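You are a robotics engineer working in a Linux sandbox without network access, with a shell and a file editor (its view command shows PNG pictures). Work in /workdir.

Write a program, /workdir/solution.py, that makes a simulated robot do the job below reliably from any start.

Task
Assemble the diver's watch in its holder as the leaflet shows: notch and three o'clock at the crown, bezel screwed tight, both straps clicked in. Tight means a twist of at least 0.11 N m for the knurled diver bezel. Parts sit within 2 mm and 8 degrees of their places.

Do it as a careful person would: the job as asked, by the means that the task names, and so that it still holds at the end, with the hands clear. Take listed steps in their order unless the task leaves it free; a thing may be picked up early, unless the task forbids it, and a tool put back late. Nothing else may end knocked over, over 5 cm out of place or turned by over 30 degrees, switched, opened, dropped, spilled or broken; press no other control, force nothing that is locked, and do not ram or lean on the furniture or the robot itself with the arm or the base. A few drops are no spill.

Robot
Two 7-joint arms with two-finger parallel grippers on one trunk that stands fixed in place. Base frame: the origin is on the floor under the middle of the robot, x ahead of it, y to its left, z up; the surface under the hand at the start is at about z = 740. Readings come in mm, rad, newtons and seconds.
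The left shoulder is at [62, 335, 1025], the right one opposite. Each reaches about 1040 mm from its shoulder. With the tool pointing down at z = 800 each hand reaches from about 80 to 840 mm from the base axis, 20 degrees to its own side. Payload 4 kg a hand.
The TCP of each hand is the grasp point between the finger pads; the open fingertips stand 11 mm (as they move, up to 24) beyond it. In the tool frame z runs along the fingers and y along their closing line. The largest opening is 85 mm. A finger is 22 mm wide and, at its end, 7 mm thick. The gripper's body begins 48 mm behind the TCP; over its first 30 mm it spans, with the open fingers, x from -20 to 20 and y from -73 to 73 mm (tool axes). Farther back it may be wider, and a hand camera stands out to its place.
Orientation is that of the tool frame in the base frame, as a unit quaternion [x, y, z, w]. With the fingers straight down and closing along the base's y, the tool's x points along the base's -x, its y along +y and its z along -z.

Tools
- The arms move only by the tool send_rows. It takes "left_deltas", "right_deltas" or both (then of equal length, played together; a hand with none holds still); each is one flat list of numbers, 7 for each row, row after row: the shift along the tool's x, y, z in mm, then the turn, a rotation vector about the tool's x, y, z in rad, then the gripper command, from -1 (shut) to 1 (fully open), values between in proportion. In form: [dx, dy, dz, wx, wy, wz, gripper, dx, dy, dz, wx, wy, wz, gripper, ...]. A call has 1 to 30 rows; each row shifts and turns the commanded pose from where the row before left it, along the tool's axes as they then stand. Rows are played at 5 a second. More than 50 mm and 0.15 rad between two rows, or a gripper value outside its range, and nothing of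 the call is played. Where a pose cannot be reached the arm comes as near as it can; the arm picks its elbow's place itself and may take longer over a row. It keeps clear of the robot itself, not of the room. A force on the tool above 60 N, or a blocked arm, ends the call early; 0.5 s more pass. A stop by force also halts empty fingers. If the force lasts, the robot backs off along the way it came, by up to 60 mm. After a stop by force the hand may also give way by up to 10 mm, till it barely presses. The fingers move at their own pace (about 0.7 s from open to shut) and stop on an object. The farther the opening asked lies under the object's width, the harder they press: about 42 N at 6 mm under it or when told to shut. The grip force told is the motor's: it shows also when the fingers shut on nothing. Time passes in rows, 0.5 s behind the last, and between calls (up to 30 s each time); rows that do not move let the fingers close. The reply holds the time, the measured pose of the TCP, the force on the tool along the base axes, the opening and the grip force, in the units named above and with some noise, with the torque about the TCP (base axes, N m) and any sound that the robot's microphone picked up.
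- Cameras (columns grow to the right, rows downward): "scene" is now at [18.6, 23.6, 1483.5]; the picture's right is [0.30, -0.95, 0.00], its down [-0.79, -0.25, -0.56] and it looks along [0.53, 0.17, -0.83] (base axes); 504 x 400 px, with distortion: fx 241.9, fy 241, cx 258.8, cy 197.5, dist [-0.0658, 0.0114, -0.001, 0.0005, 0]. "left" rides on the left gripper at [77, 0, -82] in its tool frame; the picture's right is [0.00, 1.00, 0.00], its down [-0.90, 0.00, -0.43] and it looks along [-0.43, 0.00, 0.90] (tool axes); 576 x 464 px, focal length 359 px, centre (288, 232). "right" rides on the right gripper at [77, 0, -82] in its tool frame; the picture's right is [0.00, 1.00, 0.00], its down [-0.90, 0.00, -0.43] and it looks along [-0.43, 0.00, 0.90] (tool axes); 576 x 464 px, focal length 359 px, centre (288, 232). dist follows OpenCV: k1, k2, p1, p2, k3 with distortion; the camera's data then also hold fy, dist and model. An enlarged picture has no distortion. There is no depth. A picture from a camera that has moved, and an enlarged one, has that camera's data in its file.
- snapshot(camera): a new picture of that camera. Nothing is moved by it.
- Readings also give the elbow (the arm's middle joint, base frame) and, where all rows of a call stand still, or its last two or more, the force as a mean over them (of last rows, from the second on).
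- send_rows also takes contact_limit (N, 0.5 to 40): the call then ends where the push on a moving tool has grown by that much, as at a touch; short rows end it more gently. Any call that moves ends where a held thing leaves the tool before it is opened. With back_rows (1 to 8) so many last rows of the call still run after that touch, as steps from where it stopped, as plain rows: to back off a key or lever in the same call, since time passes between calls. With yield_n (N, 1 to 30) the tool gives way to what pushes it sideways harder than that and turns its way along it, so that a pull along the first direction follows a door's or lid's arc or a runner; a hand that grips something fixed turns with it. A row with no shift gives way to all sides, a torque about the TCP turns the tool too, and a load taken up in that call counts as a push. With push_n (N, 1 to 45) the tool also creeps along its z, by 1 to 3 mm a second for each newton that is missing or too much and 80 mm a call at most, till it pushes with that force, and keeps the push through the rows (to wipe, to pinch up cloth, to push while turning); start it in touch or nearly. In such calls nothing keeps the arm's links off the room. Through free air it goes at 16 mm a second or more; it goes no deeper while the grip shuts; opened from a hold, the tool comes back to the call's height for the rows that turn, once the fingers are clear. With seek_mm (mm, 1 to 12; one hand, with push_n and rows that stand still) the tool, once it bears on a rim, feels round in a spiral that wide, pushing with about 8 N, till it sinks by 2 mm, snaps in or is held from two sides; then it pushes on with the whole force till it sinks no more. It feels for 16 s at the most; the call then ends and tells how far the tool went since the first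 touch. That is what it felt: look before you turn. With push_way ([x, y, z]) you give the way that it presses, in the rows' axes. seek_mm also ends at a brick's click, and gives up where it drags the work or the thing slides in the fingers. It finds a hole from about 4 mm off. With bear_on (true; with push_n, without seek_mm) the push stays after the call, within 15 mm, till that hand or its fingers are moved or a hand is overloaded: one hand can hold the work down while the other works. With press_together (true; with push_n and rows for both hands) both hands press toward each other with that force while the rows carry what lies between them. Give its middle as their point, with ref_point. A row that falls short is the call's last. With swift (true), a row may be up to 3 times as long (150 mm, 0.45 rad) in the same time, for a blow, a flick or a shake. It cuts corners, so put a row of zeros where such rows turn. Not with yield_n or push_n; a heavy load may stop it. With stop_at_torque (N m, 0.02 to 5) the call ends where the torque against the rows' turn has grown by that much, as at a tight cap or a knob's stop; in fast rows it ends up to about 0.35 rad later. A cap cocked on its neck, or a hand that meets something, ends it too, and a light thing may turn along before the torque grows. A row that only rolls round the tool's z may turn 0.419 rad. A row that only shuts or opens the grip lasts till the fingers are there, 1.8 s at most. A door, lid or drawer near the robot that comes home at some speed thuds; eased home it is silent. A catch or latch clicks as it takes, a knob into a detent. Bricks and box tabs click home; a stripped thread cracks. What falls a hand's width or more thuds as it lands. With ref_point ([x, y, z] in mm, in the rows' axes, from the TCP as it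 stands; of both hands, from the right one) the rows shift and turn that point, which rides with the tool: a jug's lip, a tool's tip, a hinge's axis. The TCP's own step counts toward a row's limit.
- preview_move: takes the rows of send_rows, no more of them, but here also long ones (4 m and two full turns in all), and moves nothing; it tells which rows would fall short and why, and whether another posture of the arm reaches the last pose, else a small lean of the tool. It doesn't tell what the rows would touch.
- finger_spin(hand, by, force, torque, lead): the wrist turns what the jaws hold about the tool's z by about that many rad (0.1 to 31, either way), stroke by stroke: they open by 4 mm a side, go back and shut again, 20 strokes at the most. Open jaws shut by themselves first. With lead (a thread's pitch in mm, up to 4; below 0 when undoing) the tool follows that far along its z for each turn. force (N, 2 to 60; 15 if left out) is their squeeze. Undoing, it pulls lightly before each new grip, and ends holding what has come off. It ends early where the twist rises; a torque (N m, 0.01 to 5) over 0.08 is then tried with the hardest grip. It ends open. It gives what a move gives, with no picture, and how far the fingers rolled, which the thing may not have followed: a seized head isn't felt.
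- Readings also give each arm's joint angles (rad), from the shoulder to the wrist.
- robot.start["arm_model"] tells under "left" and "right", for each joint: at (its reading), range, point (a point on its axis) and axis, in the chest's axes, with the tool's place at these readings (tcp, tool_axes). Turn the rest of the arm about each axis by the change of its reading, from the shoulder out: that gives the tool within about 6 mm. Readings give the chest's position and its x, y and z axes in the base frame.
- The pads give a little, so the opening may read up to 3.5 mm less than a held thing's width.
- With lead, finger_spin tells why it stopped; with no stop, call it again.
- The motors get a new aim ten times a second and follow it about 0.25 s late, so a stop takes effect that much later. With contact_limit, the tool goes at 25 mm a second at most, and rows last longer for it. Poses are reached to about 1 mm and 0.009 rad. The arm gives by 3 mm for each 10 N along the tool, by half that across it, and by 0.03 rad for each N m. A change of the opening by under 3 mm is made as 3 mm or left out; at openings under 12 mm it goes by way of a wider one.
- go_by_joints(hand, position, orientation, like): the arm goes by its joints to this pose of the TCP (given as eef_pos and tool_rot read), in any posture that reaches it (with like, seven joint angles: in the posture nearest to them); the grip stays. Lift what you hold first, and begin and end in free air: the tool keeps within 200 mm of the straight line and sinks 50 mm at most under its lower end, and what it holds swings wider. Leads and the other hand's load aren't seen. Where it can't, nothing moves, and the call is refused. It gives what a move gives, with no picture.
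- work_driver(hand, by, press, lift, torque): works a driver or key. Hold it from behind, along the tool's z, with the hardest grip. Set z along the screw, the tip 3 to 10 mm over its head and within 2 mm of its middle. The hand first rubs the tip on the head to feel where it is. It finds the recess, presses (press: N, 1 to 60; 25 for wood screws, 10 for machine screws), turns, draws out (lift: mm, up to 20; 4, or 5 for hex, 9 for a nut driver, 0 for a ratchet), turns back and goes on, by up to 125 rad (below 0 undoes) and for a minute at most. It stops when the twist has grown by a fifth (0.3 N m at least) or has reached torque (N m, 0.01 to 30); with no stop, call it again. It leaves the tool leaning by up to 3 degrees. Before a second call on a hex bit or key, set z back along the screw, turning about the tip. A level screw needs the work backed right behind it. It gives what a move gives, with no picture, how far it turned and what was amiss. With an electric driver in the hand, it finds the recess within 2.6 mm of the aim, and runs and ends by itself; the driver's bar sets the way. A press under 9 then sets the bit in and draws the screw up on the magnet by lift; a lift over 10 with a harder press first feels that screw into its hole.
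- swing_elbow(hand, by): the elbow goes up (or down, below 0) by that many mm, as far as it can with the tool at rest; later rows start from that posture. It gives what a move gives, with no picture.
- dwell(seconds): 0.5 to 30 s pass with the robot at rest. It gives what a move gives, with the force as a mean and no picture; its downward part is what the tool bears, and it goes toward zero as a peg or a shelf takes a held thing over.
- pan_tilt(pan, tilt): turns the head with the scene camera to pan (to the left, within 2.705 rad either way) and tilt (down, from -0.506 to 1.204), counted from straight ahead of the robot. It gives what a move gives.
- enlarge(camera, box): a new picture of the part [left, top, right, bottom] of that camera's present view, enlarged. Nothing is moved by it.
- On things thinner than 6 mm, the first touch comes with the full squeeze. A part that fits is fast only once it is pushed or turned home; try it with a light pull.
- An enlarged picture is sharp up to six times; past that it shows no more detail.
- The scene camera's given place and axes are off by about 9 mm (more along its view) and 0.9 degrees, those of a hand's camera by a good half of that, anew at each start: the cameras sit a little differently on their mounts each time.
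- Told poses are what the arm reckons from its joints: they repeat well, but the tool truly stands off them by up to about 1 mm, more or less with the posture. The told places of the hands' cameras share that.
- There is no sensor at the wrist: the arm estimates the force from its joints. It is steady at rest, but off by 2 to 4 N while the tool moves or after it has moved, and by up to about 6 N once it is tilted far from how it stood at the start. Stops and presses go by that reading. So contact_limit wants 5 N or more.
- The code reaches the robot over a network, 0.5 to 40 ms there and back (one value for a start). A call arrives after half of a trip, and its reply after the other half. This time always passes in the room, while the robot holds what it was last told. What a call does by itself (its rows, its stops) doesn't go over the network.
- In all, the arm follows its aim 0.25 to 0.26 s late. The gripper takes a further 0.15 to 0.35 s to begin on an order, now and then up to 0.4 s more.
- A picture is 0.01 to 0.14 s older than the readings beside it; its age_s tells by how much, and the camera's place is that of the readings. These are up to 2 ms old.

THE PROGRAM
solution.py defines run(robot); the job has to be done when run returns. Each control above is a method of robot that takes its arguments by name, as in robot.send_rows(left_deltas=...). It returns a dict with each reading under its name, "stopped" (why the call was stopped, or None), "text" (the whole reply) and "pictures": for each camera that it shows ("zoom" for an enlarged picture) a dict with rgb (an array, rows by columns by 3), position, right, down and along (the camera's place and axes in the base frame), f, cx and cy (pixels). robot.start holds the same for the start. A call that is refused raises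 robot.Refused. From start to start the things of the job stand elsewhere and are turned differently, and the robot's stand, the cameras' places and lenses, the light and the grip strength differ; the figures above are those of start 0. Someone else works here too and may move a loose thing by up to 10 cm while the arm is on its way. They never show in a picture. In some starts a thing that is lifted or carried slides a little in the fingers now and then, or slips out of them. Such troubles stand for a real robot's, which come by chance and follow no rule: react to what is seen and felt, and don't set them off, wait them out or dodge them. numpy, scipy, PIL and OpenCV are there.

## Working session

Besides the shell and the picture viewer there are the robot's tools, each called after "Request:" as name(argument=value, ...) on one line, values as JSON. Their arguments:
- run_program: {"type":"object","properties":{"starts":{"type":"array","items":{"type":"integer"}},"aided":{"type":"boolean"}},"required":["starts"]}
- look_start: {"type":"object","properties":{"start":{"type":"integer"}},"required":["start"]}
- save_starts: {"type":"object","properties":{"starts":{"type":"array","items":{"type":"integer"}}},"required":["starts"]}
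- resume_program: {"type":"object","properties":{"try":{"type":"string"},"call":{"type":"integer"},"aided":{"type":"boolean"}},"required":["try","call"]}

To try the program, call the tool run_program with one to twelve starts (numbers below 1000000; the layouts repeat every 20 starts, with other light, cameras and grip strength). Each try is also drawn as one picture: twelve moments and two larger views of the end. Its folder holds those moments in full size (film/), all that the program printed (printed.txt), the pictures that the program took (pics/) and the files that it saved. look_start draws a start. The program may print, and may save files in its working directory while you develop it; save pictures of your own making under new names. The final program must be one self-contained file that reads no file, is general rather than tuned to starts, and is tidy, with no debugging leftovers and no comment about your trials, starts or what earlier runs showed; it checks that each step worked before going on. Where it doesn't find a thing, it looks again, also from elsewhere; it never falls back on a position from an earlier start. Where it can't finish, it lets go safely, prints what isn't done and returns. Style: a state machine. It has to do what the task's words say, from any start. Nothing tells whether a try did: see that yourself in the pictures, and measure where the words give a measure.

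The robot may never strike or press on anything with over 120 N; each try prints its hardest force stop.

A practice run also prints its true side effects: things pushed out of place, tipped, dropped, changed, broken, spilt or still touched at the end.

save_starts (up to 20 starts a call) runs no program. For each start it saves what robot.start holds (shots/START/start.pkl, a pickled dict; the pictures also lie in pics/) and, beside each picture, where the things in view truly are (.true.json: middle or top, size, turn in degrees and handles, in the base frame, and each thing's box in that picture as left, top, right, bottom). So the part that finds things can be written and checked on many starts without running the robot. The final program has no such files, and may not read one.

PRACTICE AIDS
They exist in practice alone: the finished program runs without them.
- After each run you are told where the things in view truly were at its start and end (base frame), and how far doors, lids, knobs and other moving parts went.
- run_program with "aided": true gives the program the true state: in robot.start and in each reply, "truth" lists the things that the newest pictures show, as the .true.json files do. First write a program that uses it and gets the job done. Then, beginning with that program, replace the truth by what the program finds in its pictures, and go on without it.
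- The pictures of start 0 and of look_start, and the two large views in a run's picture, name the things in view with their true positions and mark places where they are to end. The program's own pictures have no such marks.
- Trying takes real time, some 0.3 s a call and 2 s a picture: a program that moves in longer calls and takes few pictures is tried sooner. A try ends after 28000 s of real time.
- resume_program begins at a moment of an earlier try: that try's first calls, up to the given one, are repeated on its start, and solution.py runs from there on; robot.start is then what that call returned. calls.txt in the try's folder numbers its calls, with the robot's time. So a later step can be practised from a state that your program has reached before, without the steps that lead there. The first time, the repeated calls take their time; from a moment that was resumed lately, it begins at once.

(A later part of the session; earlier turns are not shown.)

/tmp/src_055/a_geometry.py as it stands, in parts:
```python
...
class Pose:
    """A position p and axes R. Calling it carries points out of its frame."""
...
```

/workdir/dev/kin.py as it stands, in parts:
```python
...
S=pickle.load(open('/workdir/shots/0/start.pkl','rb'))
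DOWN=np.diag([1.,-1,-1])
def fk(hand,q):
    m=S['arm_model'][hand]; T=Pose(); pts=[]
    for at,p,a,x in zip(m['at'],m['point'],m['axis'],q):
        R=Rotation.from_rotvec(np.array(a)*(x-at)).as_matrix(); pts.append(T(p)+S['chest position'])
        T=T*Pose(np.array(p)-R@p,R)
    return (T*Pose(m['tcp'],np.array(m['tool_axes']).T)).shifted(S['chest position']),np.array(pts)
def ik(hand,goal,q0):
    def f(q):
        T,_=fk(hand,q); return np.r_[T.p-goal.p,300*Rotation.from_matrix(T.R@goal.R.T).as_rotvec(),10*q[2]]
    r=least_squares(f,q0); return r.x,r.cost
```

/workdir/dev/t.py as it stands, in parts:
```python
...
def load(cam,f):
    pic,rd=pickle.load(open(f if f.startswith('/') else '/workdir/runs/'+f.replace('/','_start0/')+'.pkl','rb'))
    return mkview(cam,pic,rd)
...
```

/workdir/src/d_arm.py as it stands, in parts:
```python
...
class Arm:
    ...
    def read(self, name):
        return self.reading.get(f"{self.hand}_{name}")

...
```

```bash
cd /workdir; cat src/z_debug.py; cat dev/build.sh dev/e.py dev/res.py dev/lg.sh; cat dev/t.py; ls runs | tail -20; sed -n 300,313p src/e_job.py
```

```text
# ======== development only ========
import pickle as _pk, time as _time, traceback as _tb
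np.set_printoptions(suppress=True, precision=2, linewidth=200)
_D = dict(job=None, n=0, views=0, state="", log=open("log.txt", "w"), truth={})
def _log(*a):
    print(*a, file=_D["log"], flush=True)
def _ps(p): return "%s yaw %.1f tilt %.1f" % (p.p, p.yaw, p.tilt)
def _rel(p):
    j = _D["job"]
    return _ps(j.holder.inverse() * p) if j and j.holder else _ps(p)
_call = Arm.call
def _dcall(self, control, **k):
    r = _call(self, control, **k); _D["n"] += 1
    extra = [x for x in r["text"].splitlines() if x.startswith(("heard", "stopped")) or "leant" in x or "out of reach" in x and control == "send_rows"]
    if extra: _log("      !", _D["n"], control, [x[:160] for x in extra])
    if control == "send_rows" and _D["state"] in ("CLICK", "TIGHTEN", "SLIDE_IN", "LAY_ON", "CENTRE", "SQUARE", "NUDGE") and _D["job"].holder:
        h = _D["job"].holder
        _log("      .", _D["n"], "tips", h.local(self.tips), "b %.1f" % wrap(self.tool.yaw - h.yaw), "F", self.force @ h.R, "Mz", self.twist, "w", self.width, self.read("grip_force"))
    if control != "enlarge" and _D["state"] == "TURN_OVER":
        _log("      .", _D["n"], self.hand, "tips", self.tips, "z", self.tool.R[:, 2], "off %.1f" % np.linalg.norm(self.tool.p - self.aim.p), "F", self.force, "w", self.width, self.read("grip_force"), self.read("joint angles"), self.read("elbow"))
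    if "left_elbow" in r and r["left_elbow"][1] > _D.get("elbow", 300) + 10:
        _D["elbow"] = r["left_elbow"][1]; _log("      elbow", r["left_elbow"], self.tool.p, r["left_joint angles"])
    for t in r.get("truth", []):
        if any(w in t["name"] for w in ("diver", "casing", "dial movement", "orange dial", "parts board")):
            v = (t["centre"], t["yaw"], t["tilt"], t["foot_top_z"])
            if _D["truth"].get(t["name"]) != v:
                _D["truth"][t["name"]] = v; _log("      T", t["name"], *v)
    return r
Arm.call = _dcall
_picture = Arm.picture
def _dpicture(self, *a):
    v = _picture(self, *a); _D["views"] += 1; v.id = _D["views"]
    j = _D["job"]; P = lambda p: None if p is None else (p.p, p.R)
    _pk.dump(dict(rgb=v.raw, f=v.f, centre=v.centre, tool=P(v.tool), width=v.width, mount=P(v.camera.mount), gain=v.camera.gain.copy(),
                  state=_D["state"], step=len(STEPS) - len(j.steps), holder=P(j.holder), case=P(j.case), held=P(j.held), part=P(j.part), truth=dict(_D["truth"])),
             open("v%03d.pkl" % v.id, "wb"))
    return v
Arm.picture = _dpicture
_fit = fit
def fit(views, thing, pose, doubt, others=(), about=None):
    p, met = _fit(views, thing, pose, doubt, others, about)
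    d = (about or pose).inverse() * p * pose.inverse() * (about or pose)
    _log("    fit", thing.name, [v.id for v in views], _rel(p), "met %.2f" % met, "moved", d.p, Rotation.from_matrix(d.R).as_rotvec(degrees=True))
    _pk.dump((thing.name, [v.id for v in views], (p.p, p.R), met, (pose.p, pose.R), doubt, [(t.name, (q.p, q.R)) for t, q in others], about and (about.p, about.R), _D["state"]), open("fits.pkl", "ab"))
    return p, met
_calibrate = calibrate
def calibrate(camera, told, holder, sightings):
    h, miss = _calibrate(camera, told, holder, sightings)
    d = told.inverse() * camera.mount
    _log("    cal", d.p, Rotation.from_matrix(d.R).as_rotvec(degrees=True), _ps(h), "miss %.2f" % miss)
    return h, miss
_survey = survey
def survey(views, things, middle, taken, changed=None):
    r = _survey(views, things, middle, taken, changed)
    if changed is not None: cv2.imwrite("changed%03d.png" % views[0].id, np.uint8(changed * 255))
    for t, ps_ in r.items(): _log("    survey", t.name, [(*np.round(p.p[:2]).tolist(), round(p.yaw)) for p in ps_])
    return r
_land = Arm.land
def _dland(self, goal, *a, **k):
    n = _D["n"]
    try: _land(self, goal, *a, **k)
    finally:
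        t = [0, 0, tip_length(self.width)]
        _log("    land", _D["n"] - n, self.tool(t) - goal(t), "yaw %.2f" % wrap(self.tool.yaw - goal.yaw), "F", self.force)
Arm.land = _dland
_P = lambda p: None if p is None else (p.p, p.R)
_Q = lambda p: None if p is None else Pose(*p)
def _snap(j, name):
    a = j.arm
    _pk.dump(dict(n=_D["n"], state=name, step=len(STEPS) - len(j.steps), holder=_P(j.holder), case=_P(j.case), part=_P(j.part), held=_P(j.held), placed=j.placed,
                  places={t.name: [_P(p) for p in ps] for t, ps in j.places.items()}, aim=_P(a.aim), opening=a.opening, shoulder=a.shoulder, told=_P(a.told_mount), mount=_P(a.camera.mount),
                  gain=a.camera.gain.copy(), frame=a.frame, focus=a.focus, centre=a.centre, heard=a.heard, boards=[(BOARDS.index(b), _P(p)) for b, p in j.boards], grip2=j.grip and (vars(j.grip.waist), _P(j.grip.tool), j.grip.width, j.grip.grounded, j.grip.proper), troubles=j.troubles, lost_at=_P(j.lost_at), tries={k.name: v for k, v in j.tries.items() if k.name != name}), open("snap.pkl", "ab"))
def _restore(robot, d):
    _init = Arm.__init__
    def init(a, robot, hand):
        a.robot, a.hand, a.reading, a.heard = robot, hand, robot.start, d["heard"]
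        if hand == "right":
            a.shoulder = d["shoulder"] * [1, -1, 1]
            if "right_eef_pos" in robot.start: a.aim, a.opening = a.tool, min(85, a.width)
            return
        a.aim, a.opening, a.shoulder, a.told_mount = _Q(d["aim"]) or a.tool, d["opening"], d["shoulder"], _Q(d["told"])
        a.camera = Camera(_Q(d["mount"])); a.camera.gain = d["gain"] if "gain" in d else 1.08 / d["white"]; a.frame, a.focus, a.centre = d["frame"], d["focus"], d["centre"]
    Arm.__init__ = init
    j = Assembly(robot); _D["n"] = d["n"]; _D["job"] = j
    j.steps = STEPS[d["step"]:]; j.calibrated = True; j.arm.set_out = j.arm.aim.p
    j.holder, j.case, j.part, j.held, j.placed = _Q(d["holder"]), _Q(d["case"]), _Q(d["part"]), _Q(d["held"]), d["placed"]
    by = {t.name: t for t in SURVEY_ORDER + [HOLDER]}
    j.places = {by[k]: [_Q(p) for p in v] for k, v in d["places"].items()}
    j.tries = Counter({State[k]: v for k, v in d["tries"].items()})
    j.boards = [(BOARDS[i], _Q(p)) for i, p in d.get("boards", [])]; j.troubles = d.get("troubles", 0); j.lost_at = _Q(d.get("lost_at"))
    j.grip = d.get("grip2") and Grip(Waist(**d["grip2"][0]), _Q(d["grip2"][1]), *d["grip2"][2:])
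    return j
def _resume(b):
    import base64
    d = _D["snap"] = _pk.loads(base64.b64decode(b))
    return lambda robot: _restore(robot, d).run(State[d["state"]])
def _wrap(name):
    f = getattr(Assembly, name.lower())
    def g(self):
        _D["job"], _D["state"] = self, name
        _snap(self, name)
        if _D.get("stop") == (name, len(STEPS) - len(self.steps)): return State.END
        _log("%s %s  call %d t %.0f cpu %.0f w %.1f/%.1f" % (name, self.step.thing.name if self.steps else "", _D["n"], self.arm.reading["time_s"], _time.process_time(), self.arm.width, self.arm.reading["left_grip_force"]),
             ("holder " + _ps(self.holder)) if name == "FIND" and len(self.steps) == 9 else "")
        try: return f(self)
        except Exception as e:
            _log("  TROUBLE", repr(e)); raise
    setattr(Assembly, name.lower(), g)
for _s in State:
    if hasattr(Assembly, _s.name.lower()): _wrap(_s.name)
_grips = Assembly.grips
def _dgrips(self, part, relief):
    g = sorted(_grips(self, part, relief), key=lambda o: o[0])
    for c, x in g[:1]: _log("    grip of", len(g), "part", _ps(self.part), "cost %.0f" % c, "side %.0f" % x.tool.yaw, "tips", x.tool([0, 0, tip_length(x.width)]) - self.part.p, "w %.1f" % x.width, "pitch", x.waist.pitch, "grounded", x.grounded, "proper", x.proper)
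    return g
Assembly.grips = _dgrips
def _stress(drops=1, only=range(9), seed=0):
    rng = np.random.default_rng(seed + int(_time.time())); done = Counter(); cross = Arm.cross_to
    def cross_to(a, goal):
        j = _D["job"]; n = len(STEPS) - len(j.steps)
        if j.held is None or _D["state"] not in ("SET_DOWN", "SLIDE_IN", "LAY_ON") or done[n] >= drops or n not in only: return cross(a, goal)
        done[n] += 1; j.troubles = 0
        way = a.way_to(goal, 25, 8); k = int(rng.integers(0, max(1, len(way) - 1)))
        rows = list(a.rows_to(goal, 25, 8))[:k + 3]
        _log("  DROP at row", k, "of", len(way))
        a.opening, a.set_out = a.width - 3, way[0].p
        a.call("send_rows", left_deltas=[float(v) for i, r in enumerate(rows) for v in (*r, ((j.grip.width + 8) if i >= k else j.grip.width - j.step.squeeze) / 42.5 - 1)])
        a.opening, a.aim = j.grip.width + 8, a.tool
        a.move(rest=3, may_stop=True)
        raise Trouble("dropped on purpose")
    Arm.cross_to = cross_to

_leave = Assembly.leave
def _dleave(j):
    if not j.steps and j.arm.width > 20:
        for step in STEPS[7:]:
            seat = j.case * Pose(step.seat)
            views = j.views_of((seat.p + j.holder.p) / 2 + UP * 6, j.holder.yaw, 70 + abs(step.seat[1]))
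            p, met = fit(views, step.thing, seat, step.thing.doubt(1.5, .8, 1, 3), [w for w in j.watch if w[0] is not step.thing])
            _log("  FINAL", step.thing.name, _ps(seat.inverse() * p), "%.2f" % met)
    return _leave(j)
Assembly.leave = _dleave
#!/bin/bash
cd /workdir
if [ "$1" = final ]; then cat src/[a-e]_*.py > solution.py; else cat src/[a-e]_*.py src/z_debug.py > solution.py; [ -n "$1" ] && echo "$1" >> solution.py; fi
python3 -m py_compile solution.py && wc -l solution.py
import re
def sub(f,a,b,n=1):
    p='/workdir/src/'+f; s=open(p).read()
    assert s.count(a)>=1,(f,a)
    assert n==0 or s.count(a)==n,(f,a,s.count(a))
    open(p,'w').write(s.replace(a,b))
def between(f,a,b,new):
    p='/workdir/src/'+f; s=open(p).read()
    assert s.count(a)==1,(f,a,s.count(a)); i=s.index(a); j=s.index(b,i+1) if b else len(s)
    open(p,'w').write(s[:i]+new+s[j:])
# usage: res.py RUN STATE STEP [nth] : prints the line to append, and the call to stderr
import sys,pickle,glob,base64
run,state,step=sys.argv[1:4]; nth=int(sys.argv[4]) if len(sys.argv)>4 else 0
out=[]
with open(glob.glob(f'/workdir/runs/{run}*/snap.pkl')[0],'rb') as f:
    while True:
        try: out.append(pickle.load(f))
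        except EOFError: break
d=[x for x in out if x['state']==state and x['step']==int(step)][nth]
print('call',d['n'],file=sys.stderr)
print('run = _resume(%r)'%base64.b64encode(pickle.dumps(d)).decode())
#!/bin/bash
# usage: lg.sh run from to
grep -v "search\|survey\| cal \|fit holder" /workdir/runs/$1*/log.txt | awk "/$2/{f=1} f&&/$3/{exit} f" | cut -c1-${4:-170} | sed 's/  */ /g'
import sys,pickle,glob,time
for f in sorted(glob.glob('/workdir/src/[a-c]_*.py')): exec(compile(open(f).read(),f,'exec'))
np.set_printoptions(suppress=True,precision=2,linewidth=200)
M0=np.array([[0,-0.903,-0.431],[1,0,0],[0,-0.431,0.903]]); M0=Rotation.from_matrix(M0).as_matrix()
def camera0(cal=True):
    c=np.array([-6.552,2.876,6.963,0.017,-0.433,-0.203])
    m=Pose([76.9,0,-81.5],M0)
    return Camera(m.changed(c) if cal else m)
def mkview(cam,pic,rd):
    C=Rotation.from_matrix(np.c_[pic['right'],pic['down'],pic['along']]).as_matrix()
    return View(cam,pic,Pose(rd.get('left_eef_pos',pic['position']-C@M0.T@[76.9,0,-81.5]),C@M0.T),rd.get('left_width',85))
def load(cam,f):
    pic,rd=pickle.load(open(f if f.startswith('/') else '/workdir/runs/'+f.replace('/','_start0/')+'.pkl','rb'))
    return mkview(cam,pic,rd)
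def draw(v,items,s=1.5,text=''):
    im=cv2.resize(v.raw[...,::-1].copy(),None,fx=s,fy=s,interpolation=cv2.INTER_CUBIC)
    for it in items:
        th,pose=it[:2]
        P,T=v.edges(th,pose,0.7,it[2] if len(it)>2 else ())
        for u in (v.project(P)+.5)*s-.5: cv2.circle(im,tuple(np.rint(u*8).astype(int)),7,(0,0,255),-1,cv2.LINE_AA,3)
    cv2.putText(im,text,(5,16),0,0.55,(0,255,255),1,cv2.LINE_AA)
    return im
def sheet(ims,cols,out='/tmp/m.png'):
    ims=list(ims); ims+=[ims[0]*0]*(-len(ims)%cols)
    cv2.imwrite(out,np.vstack([np.hstack(ims[i:i+cols]) for i in range(0,len(ims),cols)]))
def ps(p): return '%s yaw %.2f tilt %.2f'%(p.p,p.yaw,p.tilt)
NAMES={'steel diver case':CASE,'notched casing ring':RING,'blue dial movement':MOVEMENT,'stemmed diver crown':CROWN,'orange dial ring':DIAL_RING,'thick diver crystal':CRYSTAL,'knurled diver bezel':BEZEL,'short diver strap':SHORT_STRAP,'long diver strap':LONG_STRAP}
def rect(v,pose,x0,x1,y0,y1,z,px=0.05,step=1,text=''):
    X,Y=np.meshgrid(np.arange(x0,x1,px)+px/2,np.arange(y1,y0,-px)-px/2)
    uv=v.project(pose(np.dstack([X,Y,X*0+z]))).astype(np.float32)
    im=cv2.remap(v.raw[...,::-1].copy(),uv,None,cv2.INTER_CUBIC)
    for x in np.arange(np.ceil(x0/step)*step,x1,step):
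        u=int((x-x0)/px); cv2.line(im,(u,0),(u,10 if x%5 else 22),(0,0,255),1)
        if x%5==0: cv2.putText(im,'%g'%x,(u+2,32),0,0.45,(0,0,255),1,cv2.LINE_AA)
    for y in np.arange(np.ceil(y0/step)*step,y1,step):
        u=int((y1-y)/px); cv2.line(im,(0,u),(10 if y%5 else 22,u),(0,0,255),1)
        if y%5==0: cv2.putText(im,'%g'%y,(24,u+4),0,0.45,(0,0,255),1,cv2.LINE_AA)
    cv2.putText(im,text,(60,im.shape[0]-8),0,0.5,(0,255,255),1,cv2.LINE_AA)
    return im
GAINS={'041_start9':190/111,'041_start16':190/158,'041_start17':190/212,'041_start11':190/155,'041_start18':190/156}
PP=lambda x: None if x is None else Pose(*x)
def lv(run,i,cam=None):
    d=pickle.load(open(glob.glob(f'/workdir/runs/{run}*/v{i:03d}.pkl')[0],'rb'))
    if cam is None:
        cam=Camera(PP(d['mount'])); cam.gain=d['gain'] if 'gain' in d else np.float32(GAINS.get(run,1.08)/d['white'])
    v=View(cam,dict(rgb=d['rgb'],f=d['f'],cx=d['centre'][0]+.5,cy=d['centre'][1]+.5),PP(d['tool']),d['width']); v.d=d; v.id=i
    return v
def fits(run):
    out=[]
    with open(glob.glob(f'/workdir/runs/{run}*/fits.pkl')[0],'rb') as f:
        while True:
            try: out.append(pickle.load(f))
            except EOFError: return out
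BY={t.name:t for t in (HOLDER,*NAMES.values())}
def escore(groups,thing,sig=0.15):
    tot=n=0
    for g in groups:
        vs,pose=g[:2]
        for v in vs:
            P,T=v.edges(thing,pose,0.7,g[2] if len(g)>2 else ())
            if len(P)==0: continue
            s,o,_=edge_profiles(v,pose,P,T); tot+=(s*np.exp(-0.5*(o/sig)**2)).max(1).sum(); n+=len(P)
    return tot/n
def tune(make,par,groups,rounds=2,doubt=(.5,.5,.5,.3,.3,1),steps=(-.6,-.3,-.12,.12,.3,.6),fixed=()):
    for r in range(rounds):
        th=make(**par)
        for g in groups: g[1]=fit(g[0],th,g[1],doubt,g[2] if len(g)>2 else ())[0]
        best=escore(groups,th)
        for k in par:
            if k in fixed: continue
            x0=par[k]
            for d in steps:
                q=dict(par); q[k]=round(x0+d/(r+1)**.5,2); s=escore(groups,make(**q))
                if s>best: best,par=s,q
        print(r,'%.3f'%best,par,[ps(g[1]) for g in groups[:2]],flush=True)
    return par
056_start105
057_start102
058_start102
059_start102
060_start110
060_start111
060_start112
060_start113
060_start114
060_start115
060_start116
060_start117
060_start118
060_start119
061_start120
061_start121
061_start122
061_start123
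061_start124
061_start125

    def carry_to(self, target):
        """Bring the part above a pose, and return the tool's pose that puts it there."""
        self.travel_over(target * self.held.inverse())
        self.measure_hold()
        return target * self.held.inverse()

    def let_go(self):
        self.need_hold()
        self.arm.open_to(self.grip.width + 8)
        self.held, self.placed = None, True
        return State.CHECK

    # ------------------------------------------------------------ getting ready
```

```bash
cd /workdir; rm -rf /tmp/src_061; cp -r src /tmp/src_061; for r in 120 123; do echo == $r; cat runs/061_start$r/printed.txt | cut -c1-200 | head -30; done; grep -n "DROP\|TROUBLE\|grip of\| T stemmed\|elbow\|^FIND\|!" runs/061_start120/log.txt | tail -42 | cut -c1-210
```

```text
== 120
SET_DOWN, case: dropped on purpose
PICK, case: something is in the way of the hand
FIND, casing ring: stopped in row 10 (left hand): the arm was blocked (upper arm on something outside); the commanded pose is now the measured one
SET_DOWN, casing ring: dropped on purpose
SET_DOWN, movement: dropped on purpose
SLIDE_IN, crown: dropped on purpose
FIND, crown: the place is out of reach
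FIND, crown: the place is out of reach
FIND, crown: the place is out of reach
FIND, crown: the place is out of reach
FIND, crown: the place is out of reach
FIND, crown: the place is out of reach
FIND, crown: the place is out of reach
FIND, crown: stopped in row 7 (left hand): the arm was blocked (upper arm on something outside); the commanded pose is now the measured one
Not done: crown, dial ring, crystal, bezel, short strap, long strap
LEAVE, crown: stopped in row 3 (left hand): the arm was blocked; the commanded pose is now the measured one
== 123
SET_DOWN, case: dropped on purpose
SET_DOWN, case: stopped in row 6 (left hand): the held thing left the tool; the commanded pose is now the measured one
SET_DOWN, casing ring: dropped on purpose
SET_DOWN, movement: dropped on purpose
SLIDE_IN, crown: dropped on purpose
SET_ASIDE, crown: stopped in row 4 (left hand): the held thing left the tool; the commanded pose is now the measured one
FIND, crown: the place is out of reach
FIND, crown: the place is out of reach
FIND, crown: the place is out of reach
FIND, crown: the place is out of reach
FIND, crown: the place is out of reach
FIND, crown: the place is out of reach
FIND, crown: the place is out of reach
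Not done: crown, dial ring, crystal, bezel, short strap, long strap
LEAVE, crown: the place is out of reach
162:    grip of 36 part [518.43 255.67 758.91] yaw -100.8 tilt 0.0 cost 0 side -101 tips [0.  0.  2.1] w 38.0 pitch 0.0 grounded False proper True
167:  DROP at row 0 of 4
169:  TROUBLE Trouble('dropped on purpose')
171:FIND movement  call 212 t 354 cpu 103 w 46.0/0.1 
181:    grip of 6 part [524.76 243.47 757.23] yaw -122.4 tilt 34.0 cost 74 side -59 tips [ 1.37 -2.76  0.02] w 37.9 pitch 0.0 grounded False proper False
192:FIND movement  call 245 t 410 cpu 115 w 46.8/0.1 
200:    grip of 36 part [557.39  68.26 748.91] yaw -121.1 tilt 0.0 cost 0 side -121 tips [0.  0.  2.1] w 38.0 pitch 0.0 grounded False proper True
220:FIND crown  call 270 t 446 cpu 126 w 84.8/0.0 
224:    grip of 3 part [607.07  64.6  758.91] yaw -99.3 tilt 0.0 cost 0 side -99 tips [ -2.62 -15.94   1.6 ] w 8.3 pitch 0.0 grounded False proper True
226:      T stemmed diver crown [607.0, 64.0, 763.0] -99.0 1 [759.0, 768.0]
229:      T stemmed diver crown [607.0, 64.0, 789.0] -99.0 1 [784.0, 793.0]
230:  DROP at row 2 of 5
232:      T stemmed diver crown [549.0, 72.0, 759.0] 65.0 62 [747.0, 771.0]
234:      T stemmed diver crown [552.0, 80.0, 760.0] 113.0 90 [749.0, 770.0]
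235:  TROUBLE Trouble('dropped on purpose')
237:FIND crown  call 284 t 464 cpu 127 w 16.4/0.0 
243:      ! 318 send_rows ['left hand out of reach, approached as far as the arm can: row 2 (row 2: joint 7 at its end (1 is at the shoulder); short by 5.0 mm and 0.017 rad)']
244:  TROUBLE Trouble('the place is out of reach')
246:FIND crown  call 319 t 534 cpu 155 w 85.2/0.1 
247:      ! 320 send_rows ['left hand out of reach, approached as far as the arm can: row 2 (row 2: joint 7 at its end (1 is at the shoulder); short by 7.0 mm and 0.0 rad)']
248:  TROUBLE Trouble('the place is out of reach')
250:FIND crown  call 321 t 536 cpu 155 w 85.2/0.1 
251:      ! 322 send_rows ['left hand out of reach, approached as far as the arm can: row 2 (row 2: joint 7 at its end (1 is at the shoulder); short by 10.0 mm and 0.0 rad)']
252:  TROUBLE Trouble('the place is out of reach')
254:FIND crown  call 323 t 538 cpu 155 w 85.2/0.1 
255:      ! 324 send_rows ['left hand out of reach, approached as far as the arm can: row 2 (row 2: joint 7 at its end (1 is at the shoulder); short by 12.0 mm and 0.0 rad)']
256:  TROUBLE Trouble('the place is out of reach')
258:FIND crown  call 325 t 539 cpu 155 w 85.2/0.2 
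259:      ! 326 send_rows ['left hand out of reach, approached as far as the arm can: row 2 (row 2: joint 7 at its end (1 is at the shoulder); short by 12.0 mm and 0.0 rad)']
260:  TROUBLE Trouble('the place is out of reach')
262:FIND crown  call 327 t 541 cpu 155 w 85.2/0.0 
263:      ! 328 send_rows ['left hand out of reach, approached as far as the arm can: row 3 (row 3: joint 7 at its end (1 is at the shoulder); short by 6.0 mm and 0.0 rad)']
264:  TROUBLE Trouble('the place is out of reach')
266:FIND crown  call 329 t 543 cpu 155 w 85.2/0.1 
267:      ! 330 send_rows ['left hand out of reach, approached as far as the arm can: row 3 (row 3: joint 7 at its end (1 is at the shoulder); short by 6.0 mm and 0.0 rad)']
268:  TROUBLE Trouble('the place is out of reach')
270:FIND crown  call 331 t 545 cpu 155 w 85.2/0.0 
278:      ! 382 send_rows ['the left upper arm leant on something, up to 34 N', 'stopped in row 7 (left hand): the arm was blocked (upper arm on something outside); the commanded pose is now the measured one']
279:  TROUBLE Trouble('stopped in row 7 (left hand): the arm was blocked (upper arm on something outside); the commanded pose is now the measured one')
282:      ! 385 send_rows ['the left upper arm leant on something, up to 54 N', 'stopped in row 3 (left hand): the arm was blocked; the commanded pose is now the measured one']
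283:      elbow [227.9, 438.0, 1396.0] [261.1 284.2 818.5] [-0.529, 0.506, -1.012, 2.52, 0.899, 0.562, -0.056]
284:  TROUBLE Trouble('stopped in row 3 (left hand): the arm was blocked; the commanded pose is now the measured one')
```

```bash
cd /workdir; grep -n "DROP\|TROUBLE\|grip of\| T stemmed\|elbow\|^FIND\|!\|survey crown" runs/061_start123/log.txt | tail -32 | cut -c1-210; cat dev/kin.py | head -50
```

```text
236:  TROUBLE Trouble('stopped in row 4 (left hand): the held thing left the tool; the commanded pose is now the measured one')
238:FIND crown  call 301 t 479 cpu 130 w 15.9/0.0 
239:    survey crown [(540.0, 54.0, -158), (608.0, 158.0, -15), (583.0, 150.0, 90)]
245:    survey crown [(401.0, 157.0, -165), (290.0, -67.0, 15), (609.0, 157.0, -15)]
256:    survey crown [(275.0, -101.0, -75), (298.0, -101.0, -105), (298.0, -203.0, 112)]
257:    survey crown [(707.0, 374.0, -165), (738.0, 94.0, 180), (721.0, 254.0, -165)]
258:      ! 416 send_rows ['left hand out of reach, approached as far as the arm can: row 2 (row 2: joint 7 at its end (1 is at the shoulder); short by 17.0 mm and 0.035 rad)']
259:  TROUBLE Trouble('the place is out of reach')
261:FIND crown  call 417 t 721 cpu 236 w 85.3/0.1 
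262:      ! 419 send_rows ['left hand out of reach, approached as far as the arm can: row 6 (row 6: joint 4 at its end (1 is at the shoulder); short by 2.0 mm and 0.07 rad)']
263:  TROUBLE Trouble('the place is out of reach')
265:FIND crown  call 420 t 726 cpu 236 w 85.3/0.1 
266:      ! 421 send_rows ['left hand out of reach, approached as far as the arm can: row 4 (row 4: joint 4 at its end (1 is at the shoulder); short by 12.0 mm and 0.0 rad)']
267:  TROUBLE Trouble('the place is out of reach')
269:FIND crown  call 422 t 728 cpu 236 w 85.3/0.0 
270:      ! 423 send_rows ['left hand out of reach, approached as far as the arm can: row 3 (row 3: joint 4 at its end (1 is at the shoulder); short by 12.0 mm and 0.0 rad)']
271:  TROUBLE Trouble('the place is out of reach')
273:FIND crown  call 424 t 730 cpu 236 w 85.3/0.1 
274:      ! 425 send_rows ['left hand out of reach, approached as far as the arm can: row 5 (row 5: joint 4 at its end (1 is at the shoulder); short by 7.0 mm and 0.0 rad)']
275:  TROUBLE Trouble('the place is out of reach')
277:FIND crown  call 426 t 733 cpu 236 w 85.3/0.0 
278:    survey crown [(705.0, 398.0, 15), (704.0, 381.0, 0), (706.0, 364.0, 7)]
279:    survey crown [(401.0, 158.0, -165), (609.0, 157.0, -15), (290.0, -64.0, 15)]
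290:    survey crown [(275.0, -103.0, -75), (298.0, -102.0, -105), (402.0, 159.0, -165)]
296:    survey crown [(770.0, 374.0, -165), (809.0, 102.0, 105), (787.0, 117.0, 180)]
297:      ! 523 send_rows ['left hand out of reach, approached as far as the arm can: row 5 (row 5: joint 4 at its end (1 is at the shoulder); short by 5.0 mm and 0.052 rad)']
298:  TROUBLE Trouble('the place is out of reach')
300:FIND crown  call 524 t 937 cpu 332 w 85.3/0.1 
301:      ! 525 send_rows ['left hand out of reach, approached as far as the arm can: row 2 (row 2: joint 4 at its end (1 is at the shoulder); short by 3.0 mm and 0.07 rad)']
302:  TROUBLE Trouble('the place is out of reach')
305:      ! 528 send_rows ['left hand out of reach, approached as far as the arm can: row 4 (row 4: joint 4 at its end (1 is at the shoulder); short by 11.0 mm and 0.0 rad)']
306:  TROUBLE Trouble('the place is out of reach')
exec(open('/workdir/dev/t.py').read())
S=pickle.load(open('/workdir/shots/0/start.pkl','rb'))
DOWN=np.diag([1.,-1,-1])
def fk(hand,q):
    m=S['arm_model'][hand]; T=Pose(); pts=[]
    for at,p,a,x in zip(m['at'],m['point'],m['axis'],q):
        R=Rotation.from_rotvec(np.array(a)*(x-at)).as_matrix(); pts.append(T(p)+S['chest position'])
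        T=T*Pose(np.array(p)-R@p,R)
    return (T*Pose(m['tcp'],np.array(m['tool_axes']).T)).shifted(S['chest position']),np.array(pts)
def ik(hand,goal,q0):
    def f(q):
        T,_=fk(hand,q); return np.r_[T.p-goal.p,300*Rotation.from_matrix(T.R@goal.R.T).as_rotvec(),10*q[2]]
    r=least_squares(f,q0); return r.x,r.cost
```

```bash
cd /workdir; python3 - <<'E'
exec(open('dev/kin.py').read())
print(np.degrees(S['arm_model']['left']['range']))
print(np.array(S['arm_model']['left']['point']))
for r in (150,200,250,300,400,500,700):
  for z in (800,):
    goal=Pose([62+r,335-60,z],DOWN); q,c=ik('left',goal,[0,.4,0,1.8,0,1,0]); print(r,np.degrees(q),round(c,1),fk('left',q)[1][3])
E
python3 - <<'E'
import json,glob,numpy as np
R=[]
for f in sorted(glob.glob('/workdir/shots/*/pics/*scene*.true.json')+glob.glob('/workdir/shots/*/*scene*.true.json'))[:3]: print(f)
E
grep -h "^FIND case.*holder" runs/055_*/log.txt runs/060_*/log.txt | sed 's/.*holder//'
```

```text
[[-175.  175.]
 [-126.  126.]
 [-175.  175.]
 [   2.  145.]
 [-175.  175.]
 [-117.  117.]
 [-175.  175.]]
[[  60.   330.  -128.4]
 [  62.1  334.9    0. ]
 [ 173.9  293.4  173.4]
 [ 285.6  240.8  343.9]
 [ 466.2  337.8  306.1]
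 [ 556.9  389.6  288.3]
 [ 557.   389.5  120.9]]
150 [ 19.44  18.92  -0.   156.48   0.01   4.6  -19.45] 0.0 [ 190.48  289.63 1422.81]
200 [ 14.89  20.82   0.   148.22   0.    10.98 -14.88] 0.0 [ 205.92  296.77 1418.08]
250 [ 12.03  23.51   0.   139.84   0.    16.67 -12.03] 0.0 [ 225.27  300.26 1410.63]
300 [ 10.09  26.67  -0.   131.26   0.    22.08 -10.08] 0.0 [ 246.88  302.21 1400.78]
400 [  7.61  34.    -0.   113.16   0.    32.84  -7.61] 0.0 [ 293.94  304.15 1373.6 ]
500 [ 6.11 42.67 -0.   92.96  0.   44.38 -6.11] 0.0 [ 344.12  304.99 1334.16]
700 [ 4.38 70.02  0.   30.81  0.   79.18 -4.38] 0.0 [ 454.68  305.17 1168.54]
/workdir/shots/0/pics/000_scene.true.json
/workdir/shots/1/pics/000_scene.true.json
/workdir/shots/10/pics/000_scene.true.json
 [519.65 154.7  763.31] yaw -89.7 tilt 0.0
 [570.11 155.23 764.01] yaw -90.0 tilt 0.0
 [520.39 155.19 764.01] yaw -89.9 tilt 0.0
 [520.37 155.73 763.71] yaw -89.8 tilt 0.0
 [570.1  205.06 764.21] yaw -90.1 tilt 0.0
 [519.74 204.75 763.91] yaw -90.1 tilt 0.0
 [520.19 155.2  764.01] yaw -90.0 tilt 0.0
 [520.21 255.14 764.11] yaw -90.0 tilt 0.0
 [620.21 154.85 764.11] yaw -89.9 tilt 0.0
 [420.34 155.35 764.21] yaw -89.8 tilt 0.0
 [569.97 155.18 764.81] yaw -90.1 tilt 0.0
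 [469.03 154.79 763.91] yaw -90.2 tilt 0.0
 [419.65 155.2  764.11] yaw -89.9 tilt 0.0
 [519.92 204.81 764.11] yaw -90.0 tilt 0.0
 [470.05 155.24 764.21] yaw -89.9 tilt 0.0
 [570.16 155.19 764.01] yaw -90.1 tilt 0.0
 [519.75 255.08 764.21] yaw -90.2 tilt 0.0
 [519.91 155.   764.21] yaw -90.0 tilt 0.0
 [520.   204.09 763.91] yaw -90.4 tilt 0.0
 [470.33 204.86 764.61] yaw -90.0 tilt 0.0
 [470.33 204.86 764.61] yaw -90.0 tilt 0.0
 [470.33 204.86 764.61] yaw -90.0 tilt 0.0
```

```bash
cd /workdir; grep -v "fit \|survey\| cal \| \. " runs/061_start120/log.txt | sed -n 1,200p | grep -n "" | sed -n 20,75p | cut -c1-200; grep -h "elbow" runs/060_*/log.txt runs/055_*/log.txt runs/061_*/log.txt| awk '{gsub(/[\[,]/,""); if ($3>365) print}' | cut -c1-150 | head -20
```

```text
20:      T steel diver case [610.0, 238.0, 765.0] -101.0 0 [759.0, 771.0]
21:SET_DOWN case  call 60 t 106 cpu 32 w 46.4/18.6 
22:      T steel diver case [609.0, 238.0, 790.0] -101.0 0 [784.0, 795.0]
23:  DROP at row 2 of 5
24:      T steel diver case [565.0, 199.0, 754.0] -80.0 4 [746.0, 762.0]
25:  TROUBLE Trouble('dropped on purpose')
26:RECOVER case  call 63 t 111 cpu 32 w 54.0/0.1 
27:FIND case  call 64 t 112 cpu 32 w 54.0/0.0 holder [520.13 155.46 763.91] yaw -90.0 tilt 0.0
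28:PICK case  call 83 t 155 cpu 58 w 85.2/0.1 
29:    grip of 60 part [564.8  199.55 748.94] yaw -79.9 tilt 4.1 cost 7 side 10 tips [-0.08 -0.47  1.44] w 46.2 pitch 0.0 grounded False proper True
30:    land 1 [ 0.92 -2.48  7.55] yaw -0.25 F [-3.7 -0.6 12.3]
31:  TROUBLE Trouble('something is in the way of the hand')
32:RECOVER case  call 88 t 164 cpu 58 w 56.0/2.4 
33:FIND case  call 89 t 165 cpu 58 w 54.8/0.2 holder [520.13 155.46 763.91] yaw -90.0 tilt 0.0
34:PICK case  call 97 t 191 cpu 76 w 85.2/0.0 
35:    grip of 61 part [564.9  199.57 749.27] yaw -79.8 tilt 4.0 cost 11 side -80 tips [-0.17 -0.77  7.01] w 42.2 pitch 0.0 grounded False proper True
36:    land 2 [ 0.06 -0.08  0.05] yaw 0.01 F [-0.4 -1.5 -0.6]
37:      T blue dial movement [518.0, 256.0, 763.0] -101.0 0 [759.0, 766.0]
38:SET_DOWN case  call 103 t 199 cpu 76 w 42.0/18.8 
39:      T steel diver case [565.0, 199.0, 791.0] -80.0 4 [783.0, 799.0]
40:      T steel diver case [521.0, 155.0, 791.0] -90.0 2 [784.0, 797.0]
41:      T steel diver case [520.0, 155.0, 778.0] -91.0 1 [772.0, 785.0]
42:      T steel diver case [520.0, 156.0, 770.0] -91.0 1 [764.0, 777.0]
43:      T steel diver case [520.0, 155.0, 770.0] -91.0 1 [764.0, 776.0]
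44:      T steel diver case [520.0, 156.0, 770.0] -91.0 1 [764.0, 776.0]
45:      T steel diver case [519.0, 156.0, 770.0] -91.0 0 [764.0, 776.0]
46:      T steel diver case [520.0, 156.0, 770.0] -91.0 0 [764.0, 776.0]
47:      T steel diver case [520.0, 156.0, 770.0] -91.0 1 [764.0, 776.0]
48:      T steel diver case [519.0, 156.0, 770.0] -91.0 0 [764.0, 776.0]
49:      T steel diver case [520.0, 156.0, 770.0] -91.0 0 [764.0, 776.0]
50:    land 12 [0.16 0.17 0.41] yaw 0.40 F [-0.2  0.5  4.2]
51:      T steel diver case [520.0, 156.0, 770.0] -91.0 0 [764.0, 775.0]
52:CHECK case  call 120 t 221 cpu 76 w 50.8/0.0 
53:NEXT case  call 125 t 225 cpu 77 w 85.2/0.0 
54:FIND casing ring  call 125 t 225 cpu 77 w 85.2/0.0 
55:      ! 126 send_rows ['the left upper arm leant on something, up to 62 N', 'stopped in row 10 (left hand): the arm was blocked (upper arm on something outside); the commanded pose is now the measu
56:      elbow [333.0, 426.0, 1331.0] [558.6 355.9 810.2] [-0.319, 0.764, -0.429, 1.641, 0.408, 0.815, 1.504]
57:  TROUBLE Trouble('stopped in row 10 (left hand): the arm was blocked (upper arm on something outside); the commanded pose is now the measured one')
58:RECOVER casing ring  call 126 t 229 cpu 77 w 85.2/0.1 
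59:FIND casing ring  call 127 t 230 cpu 77 w 85.2/0.0 
60:PICK casing ring  call 146 t 254 cpu 89 w 85.2/0.1 
61:    grip of 72 part [586.12 318.13 758.91] yaw -100.8 tilt 0.0 cost 0 side -101 tips [0.   0.   1.85] w 37.7 pitch 0.0 grounded False proper True
62:    land 3 [ 0.1   0.16 -0.13] yaw -0.20 F [0.  0.4 1.2]
63:      T notched casing ring [586.0, 318.0, 762.0] -101.0 0 [759.0, 764.0]
64:SET_DOWN casing ring  call 154 t 274 cpu 89 w 37.6/17.6 
65:      T notched casing ring [587.0, 318.0, 786.0] -101.0 0 [784.0, 789.0]
66:  DROP at row 0 of 7
67:      T notched casing ring [573.0, 284.0, 751.0] -97.0 0 [749.0, 754.0]
68:  TROUBLE Trouble('dropped on purpose')
69:RECOVER casing ring  call 157 t 277 cpu 89 w 46.0/0.0 
70:FIND casing ring  call 158 t 278 cpu 89 w 46.0/0.0 
71:PICK casing ring  call 177 t 303 cpu 100 w 84.8/0.0 
72:    grip of 41 part [573.22 283.95 748.91] yaw -97.0 tilt 0.0 cost 0 side -97 tips [0.   0.   1.85] w 37.7 pitch 0.0 grounded False proper True
73:    land 3 [ 0.25 -0.13  0.17] yaw -0.20 F [ 0.4 -0.7  0.8]
74:      T notched casing ring [573.0, 284.0, 752.0] -97.0 0 [749.0, 754.0]
75:SET_DOWN casing ring  call 185 t 322 cpu 100 w 37.6/18.1 
      elbow 355.9 436.0 1305.2] 610.1 404.5 811.5] -0.325 0.846 -0.342 1.412 0.319 0.932 1.553]
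      ! 72 swing_elbow 'the left upper arm leant on something up to 20 N']
      elbow 276.0 418.1 1374.8] 452.2 379.5 807.8] -0.363 0.592 -0.323 1.993 0.309 0.604 1.374]
      elbow 278.2 421.0 1373.0] 459.8 397.  808.7] -0.372 0.599 -0.288 1.963 0.283 0.618 1.384]
      elbow 336.0 428.8 1327.0] 569.9 441.1 808.6] -0.326 0.773 -0.187 1.543 0.18 0.845 1.902]
      elbow 265.1 409.0 1384.1] 428.5 366.  808.3] -0.34 0.553 -0.321 2.08 0.316 0.548 1.316]
      elbow 378.0 418.1 1286.1] 639.1 368.1 809. ] -0.253 0.908 -0.363 1.29 0.337 1.005 1.553]
      elbow 331.9 380.0 1341.8] 565.1 315.  832.1] -0.159 0.721 -0.307 1.588 0.265 0.874 1.326]
      elbow 303.8 431.0 1352.8] 512.3 462.6 809.2] -0.372 0.679 -0.126 1.742 0.117 0.724 1.881]
      elbow 302.0 381.9 1364.9] 494.9 393.4 808.2] -0.188 0.632 -0.058 1.847 0.051 0.672 1.436]
      elbow 341.0 421.9 1323.9] 578.3 429.  808.3] -0.298 0.782 -0.182 1.522 0.169 0.852 1.857]
      elbow -59.0 378.0 1426.2]  344.7  249.2 1053. ] 0.337 -0.309 -0.093 2.176 0.194 0.878 -0.525]
      elbow 331.2 426.9 1331.9] 555.3 369.5 807.9] -0.321 0.759 -0.386 1.641 0.361 0.81 1.531]
      elbow 156.0 400.0 1429.1]  529.1 -124.2 1010.2] -0.562 0.297 -0.869 1.461 0.227 1.489 2.838]
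      elbow 341.0 416.9 1325.9] 575.5 382.  808.4] -0.281 0.778 -0.297 1.562 0.281 0.84 1.374]
      elbow 326.0 416.1 1339.0] 545.1 365.6 809.2] -0.293 0.733 -0.342 1.676 0.319 0.787 1.426]
      elbow 325.9 417.0 1338.9] 552.9 411.1 808.8] -0.297 0.731 -0.208 1.641 0.194 0.784 1.663]
      elbow 333.2 422.2 1331.1] 562.2 453.  809.5] -0.304 0.756 -0.103 1.562 0.099 0.831 1.511]
      elbow 322.8 391.2 1347.9] 537.5 409.9 809.5] -0.209 0.698 -0.072 1.689 0.079 0.759 1.574]
      elbow 327.9 416.9 1336.9] 548.2 373.3 808.3] -0.293 0.738 -0.319 1.66 0.3 0.794 1.36]
```

```bash
cd /workdir; ls runs/061_start120 | grep -v "^v[0-9]" | head -20; python3 - <<'E'
import json
d=json.load(open('/workdir/shots/0/pics/000_scene.true.json'))
for t in (d if isinstance(d,list) else d['things']): print({k:v for k,v in t.items() if k not in('box','handles')})
E
```

```text
calls.txt
changed017.png
changed032.png
changed040.png
changed053.png
changed068.png
changed081.png
film
film.png
fits.pkl
log.txt
pics
printed.txt
snap.pkl
solution.py
{'name': 'steel diver case', 'centre': [610.0, 238.0, 765.0], 'size': [47.0, 60.0, 12.0], 'yaw': -101.0, 'tilt': 0, 'foot_top_z': [759.0, 770.0]}
{'name': 'notched casing ring', 'centre': [586.0, 318.0, 761.0], 'size': [38.0, 38.0, 5.0], 'yaw': -101.0, 'tilt': 0, 'foot_top_z': [759.0, 764.0]}
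{'name': 'blue dial movement', 'centre': [518.0, 255.0, 763.0], 'size': [38.0, 38.0, 7.0], 'yaw': -101.0, 'tilt': 0, 'foot_top_z': [759.0, 766.0]}
{'name': 'stemmed diver crown', 'centre': [607.0, 64.0, 763.0], 'size': [22.0, 9.0, 9.0], 'yaw': -99.0, 'tilt': 0, 'foot_top_z': [759.0, 767.0]}
{'name': 'orange dial ring', 'centre': [478.0, 338.0, 760.0], 'size': [38.0, 38.0, 2.0], 'yaw': -101.0, 'tilt': 0, 'foot_top_z': [759.0, 761.0]}
{'name': 'knurled diver bezel', 'centre': [595.0, -12.0, 763.0], 'size': [46.0, 46.0, 7.0], 'yaw': -99.0, 'tilt': 0, 'foot_top_z': [759.0, 766.0]}
{'name': 'short diver strap', 'centre': [470.0, 81.0, 762.0], 'size': [24.0, 89.0, 5.0], 'yaw': -99.0, 'tilt': 0, 'foot_top_z': [759.0, 764.0]}
{'name': 'long diver strap', 'centre': [456.0, 10.0, 761.0], 'size': [24.0, 114.0, 4.0], 'yaw': -99.0, 'tilt': 0, 'foot_top_z': [759.0, 763.0]}
{'name': 'case parts board', 'centre': [530.0, 290.0, 750.0], 'size': [150.0, 270.0, 21.0], 'yaw': -101.0, 'tilt': 0, 'foot_top_z': [740.0, 761.0]}
{'name': 'strap parts board', 'centre': [507.0, 38.0, 752.0], 'size': [150.0, 270.0, 25.0], 'yaw': -99.0, 'tilt': 0, 'foot_top_z': [740.0, 765.0]}
{'name': 'clock battery', 'centre': [407.0, -227.0, 761.0], 'size': [50.0, 14.0, 14.0], 'yaw': -90.0, 'tilt': 0, 'foot_top_z': [754.0, 768.0]}
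{'name': 'blue dial pan', 'centre': [570.0, -330.0, 760.0], 'size': [128.0, 128.0, 28.0], 'yaw': -90.0, 'tilt': 0, 'foot_top_z': [746.0, 774.0]}
{'name': 'rubber shaft washer', 'centre': [407.0, -305.0, 760.0], 'size': [21.0, 21.0, 2.0], 'yaw': -90.0, 'tilt': 0, 'foot_top_z': [759.0, 761.0]}
{'name': 'dial rest', 'centre': [570.0, -330.0, 746.0], 'size': [72.0, 72.0, 12.0], 'yaw': -90.0, 'tilt': 0, 'foot_top_z': [740.0, 752.0]}
{'name': 'leaflet', 'centre': [833.0, 199.0, 873.0], 'size': [420.0, 193.0, 265.0], 'yaw': -95.0, 'tilt': 0, 'foot_top_z': [740.0, 1005.0]}
{'name': 'washer board', 'centre': [407.0, -315.0, 750.0], 'size': [260.0, 100.0, 21.0], 'yaw': -90.0, 'tilt': 0, 'foot_top_z': [740.0, 761.0]}
```

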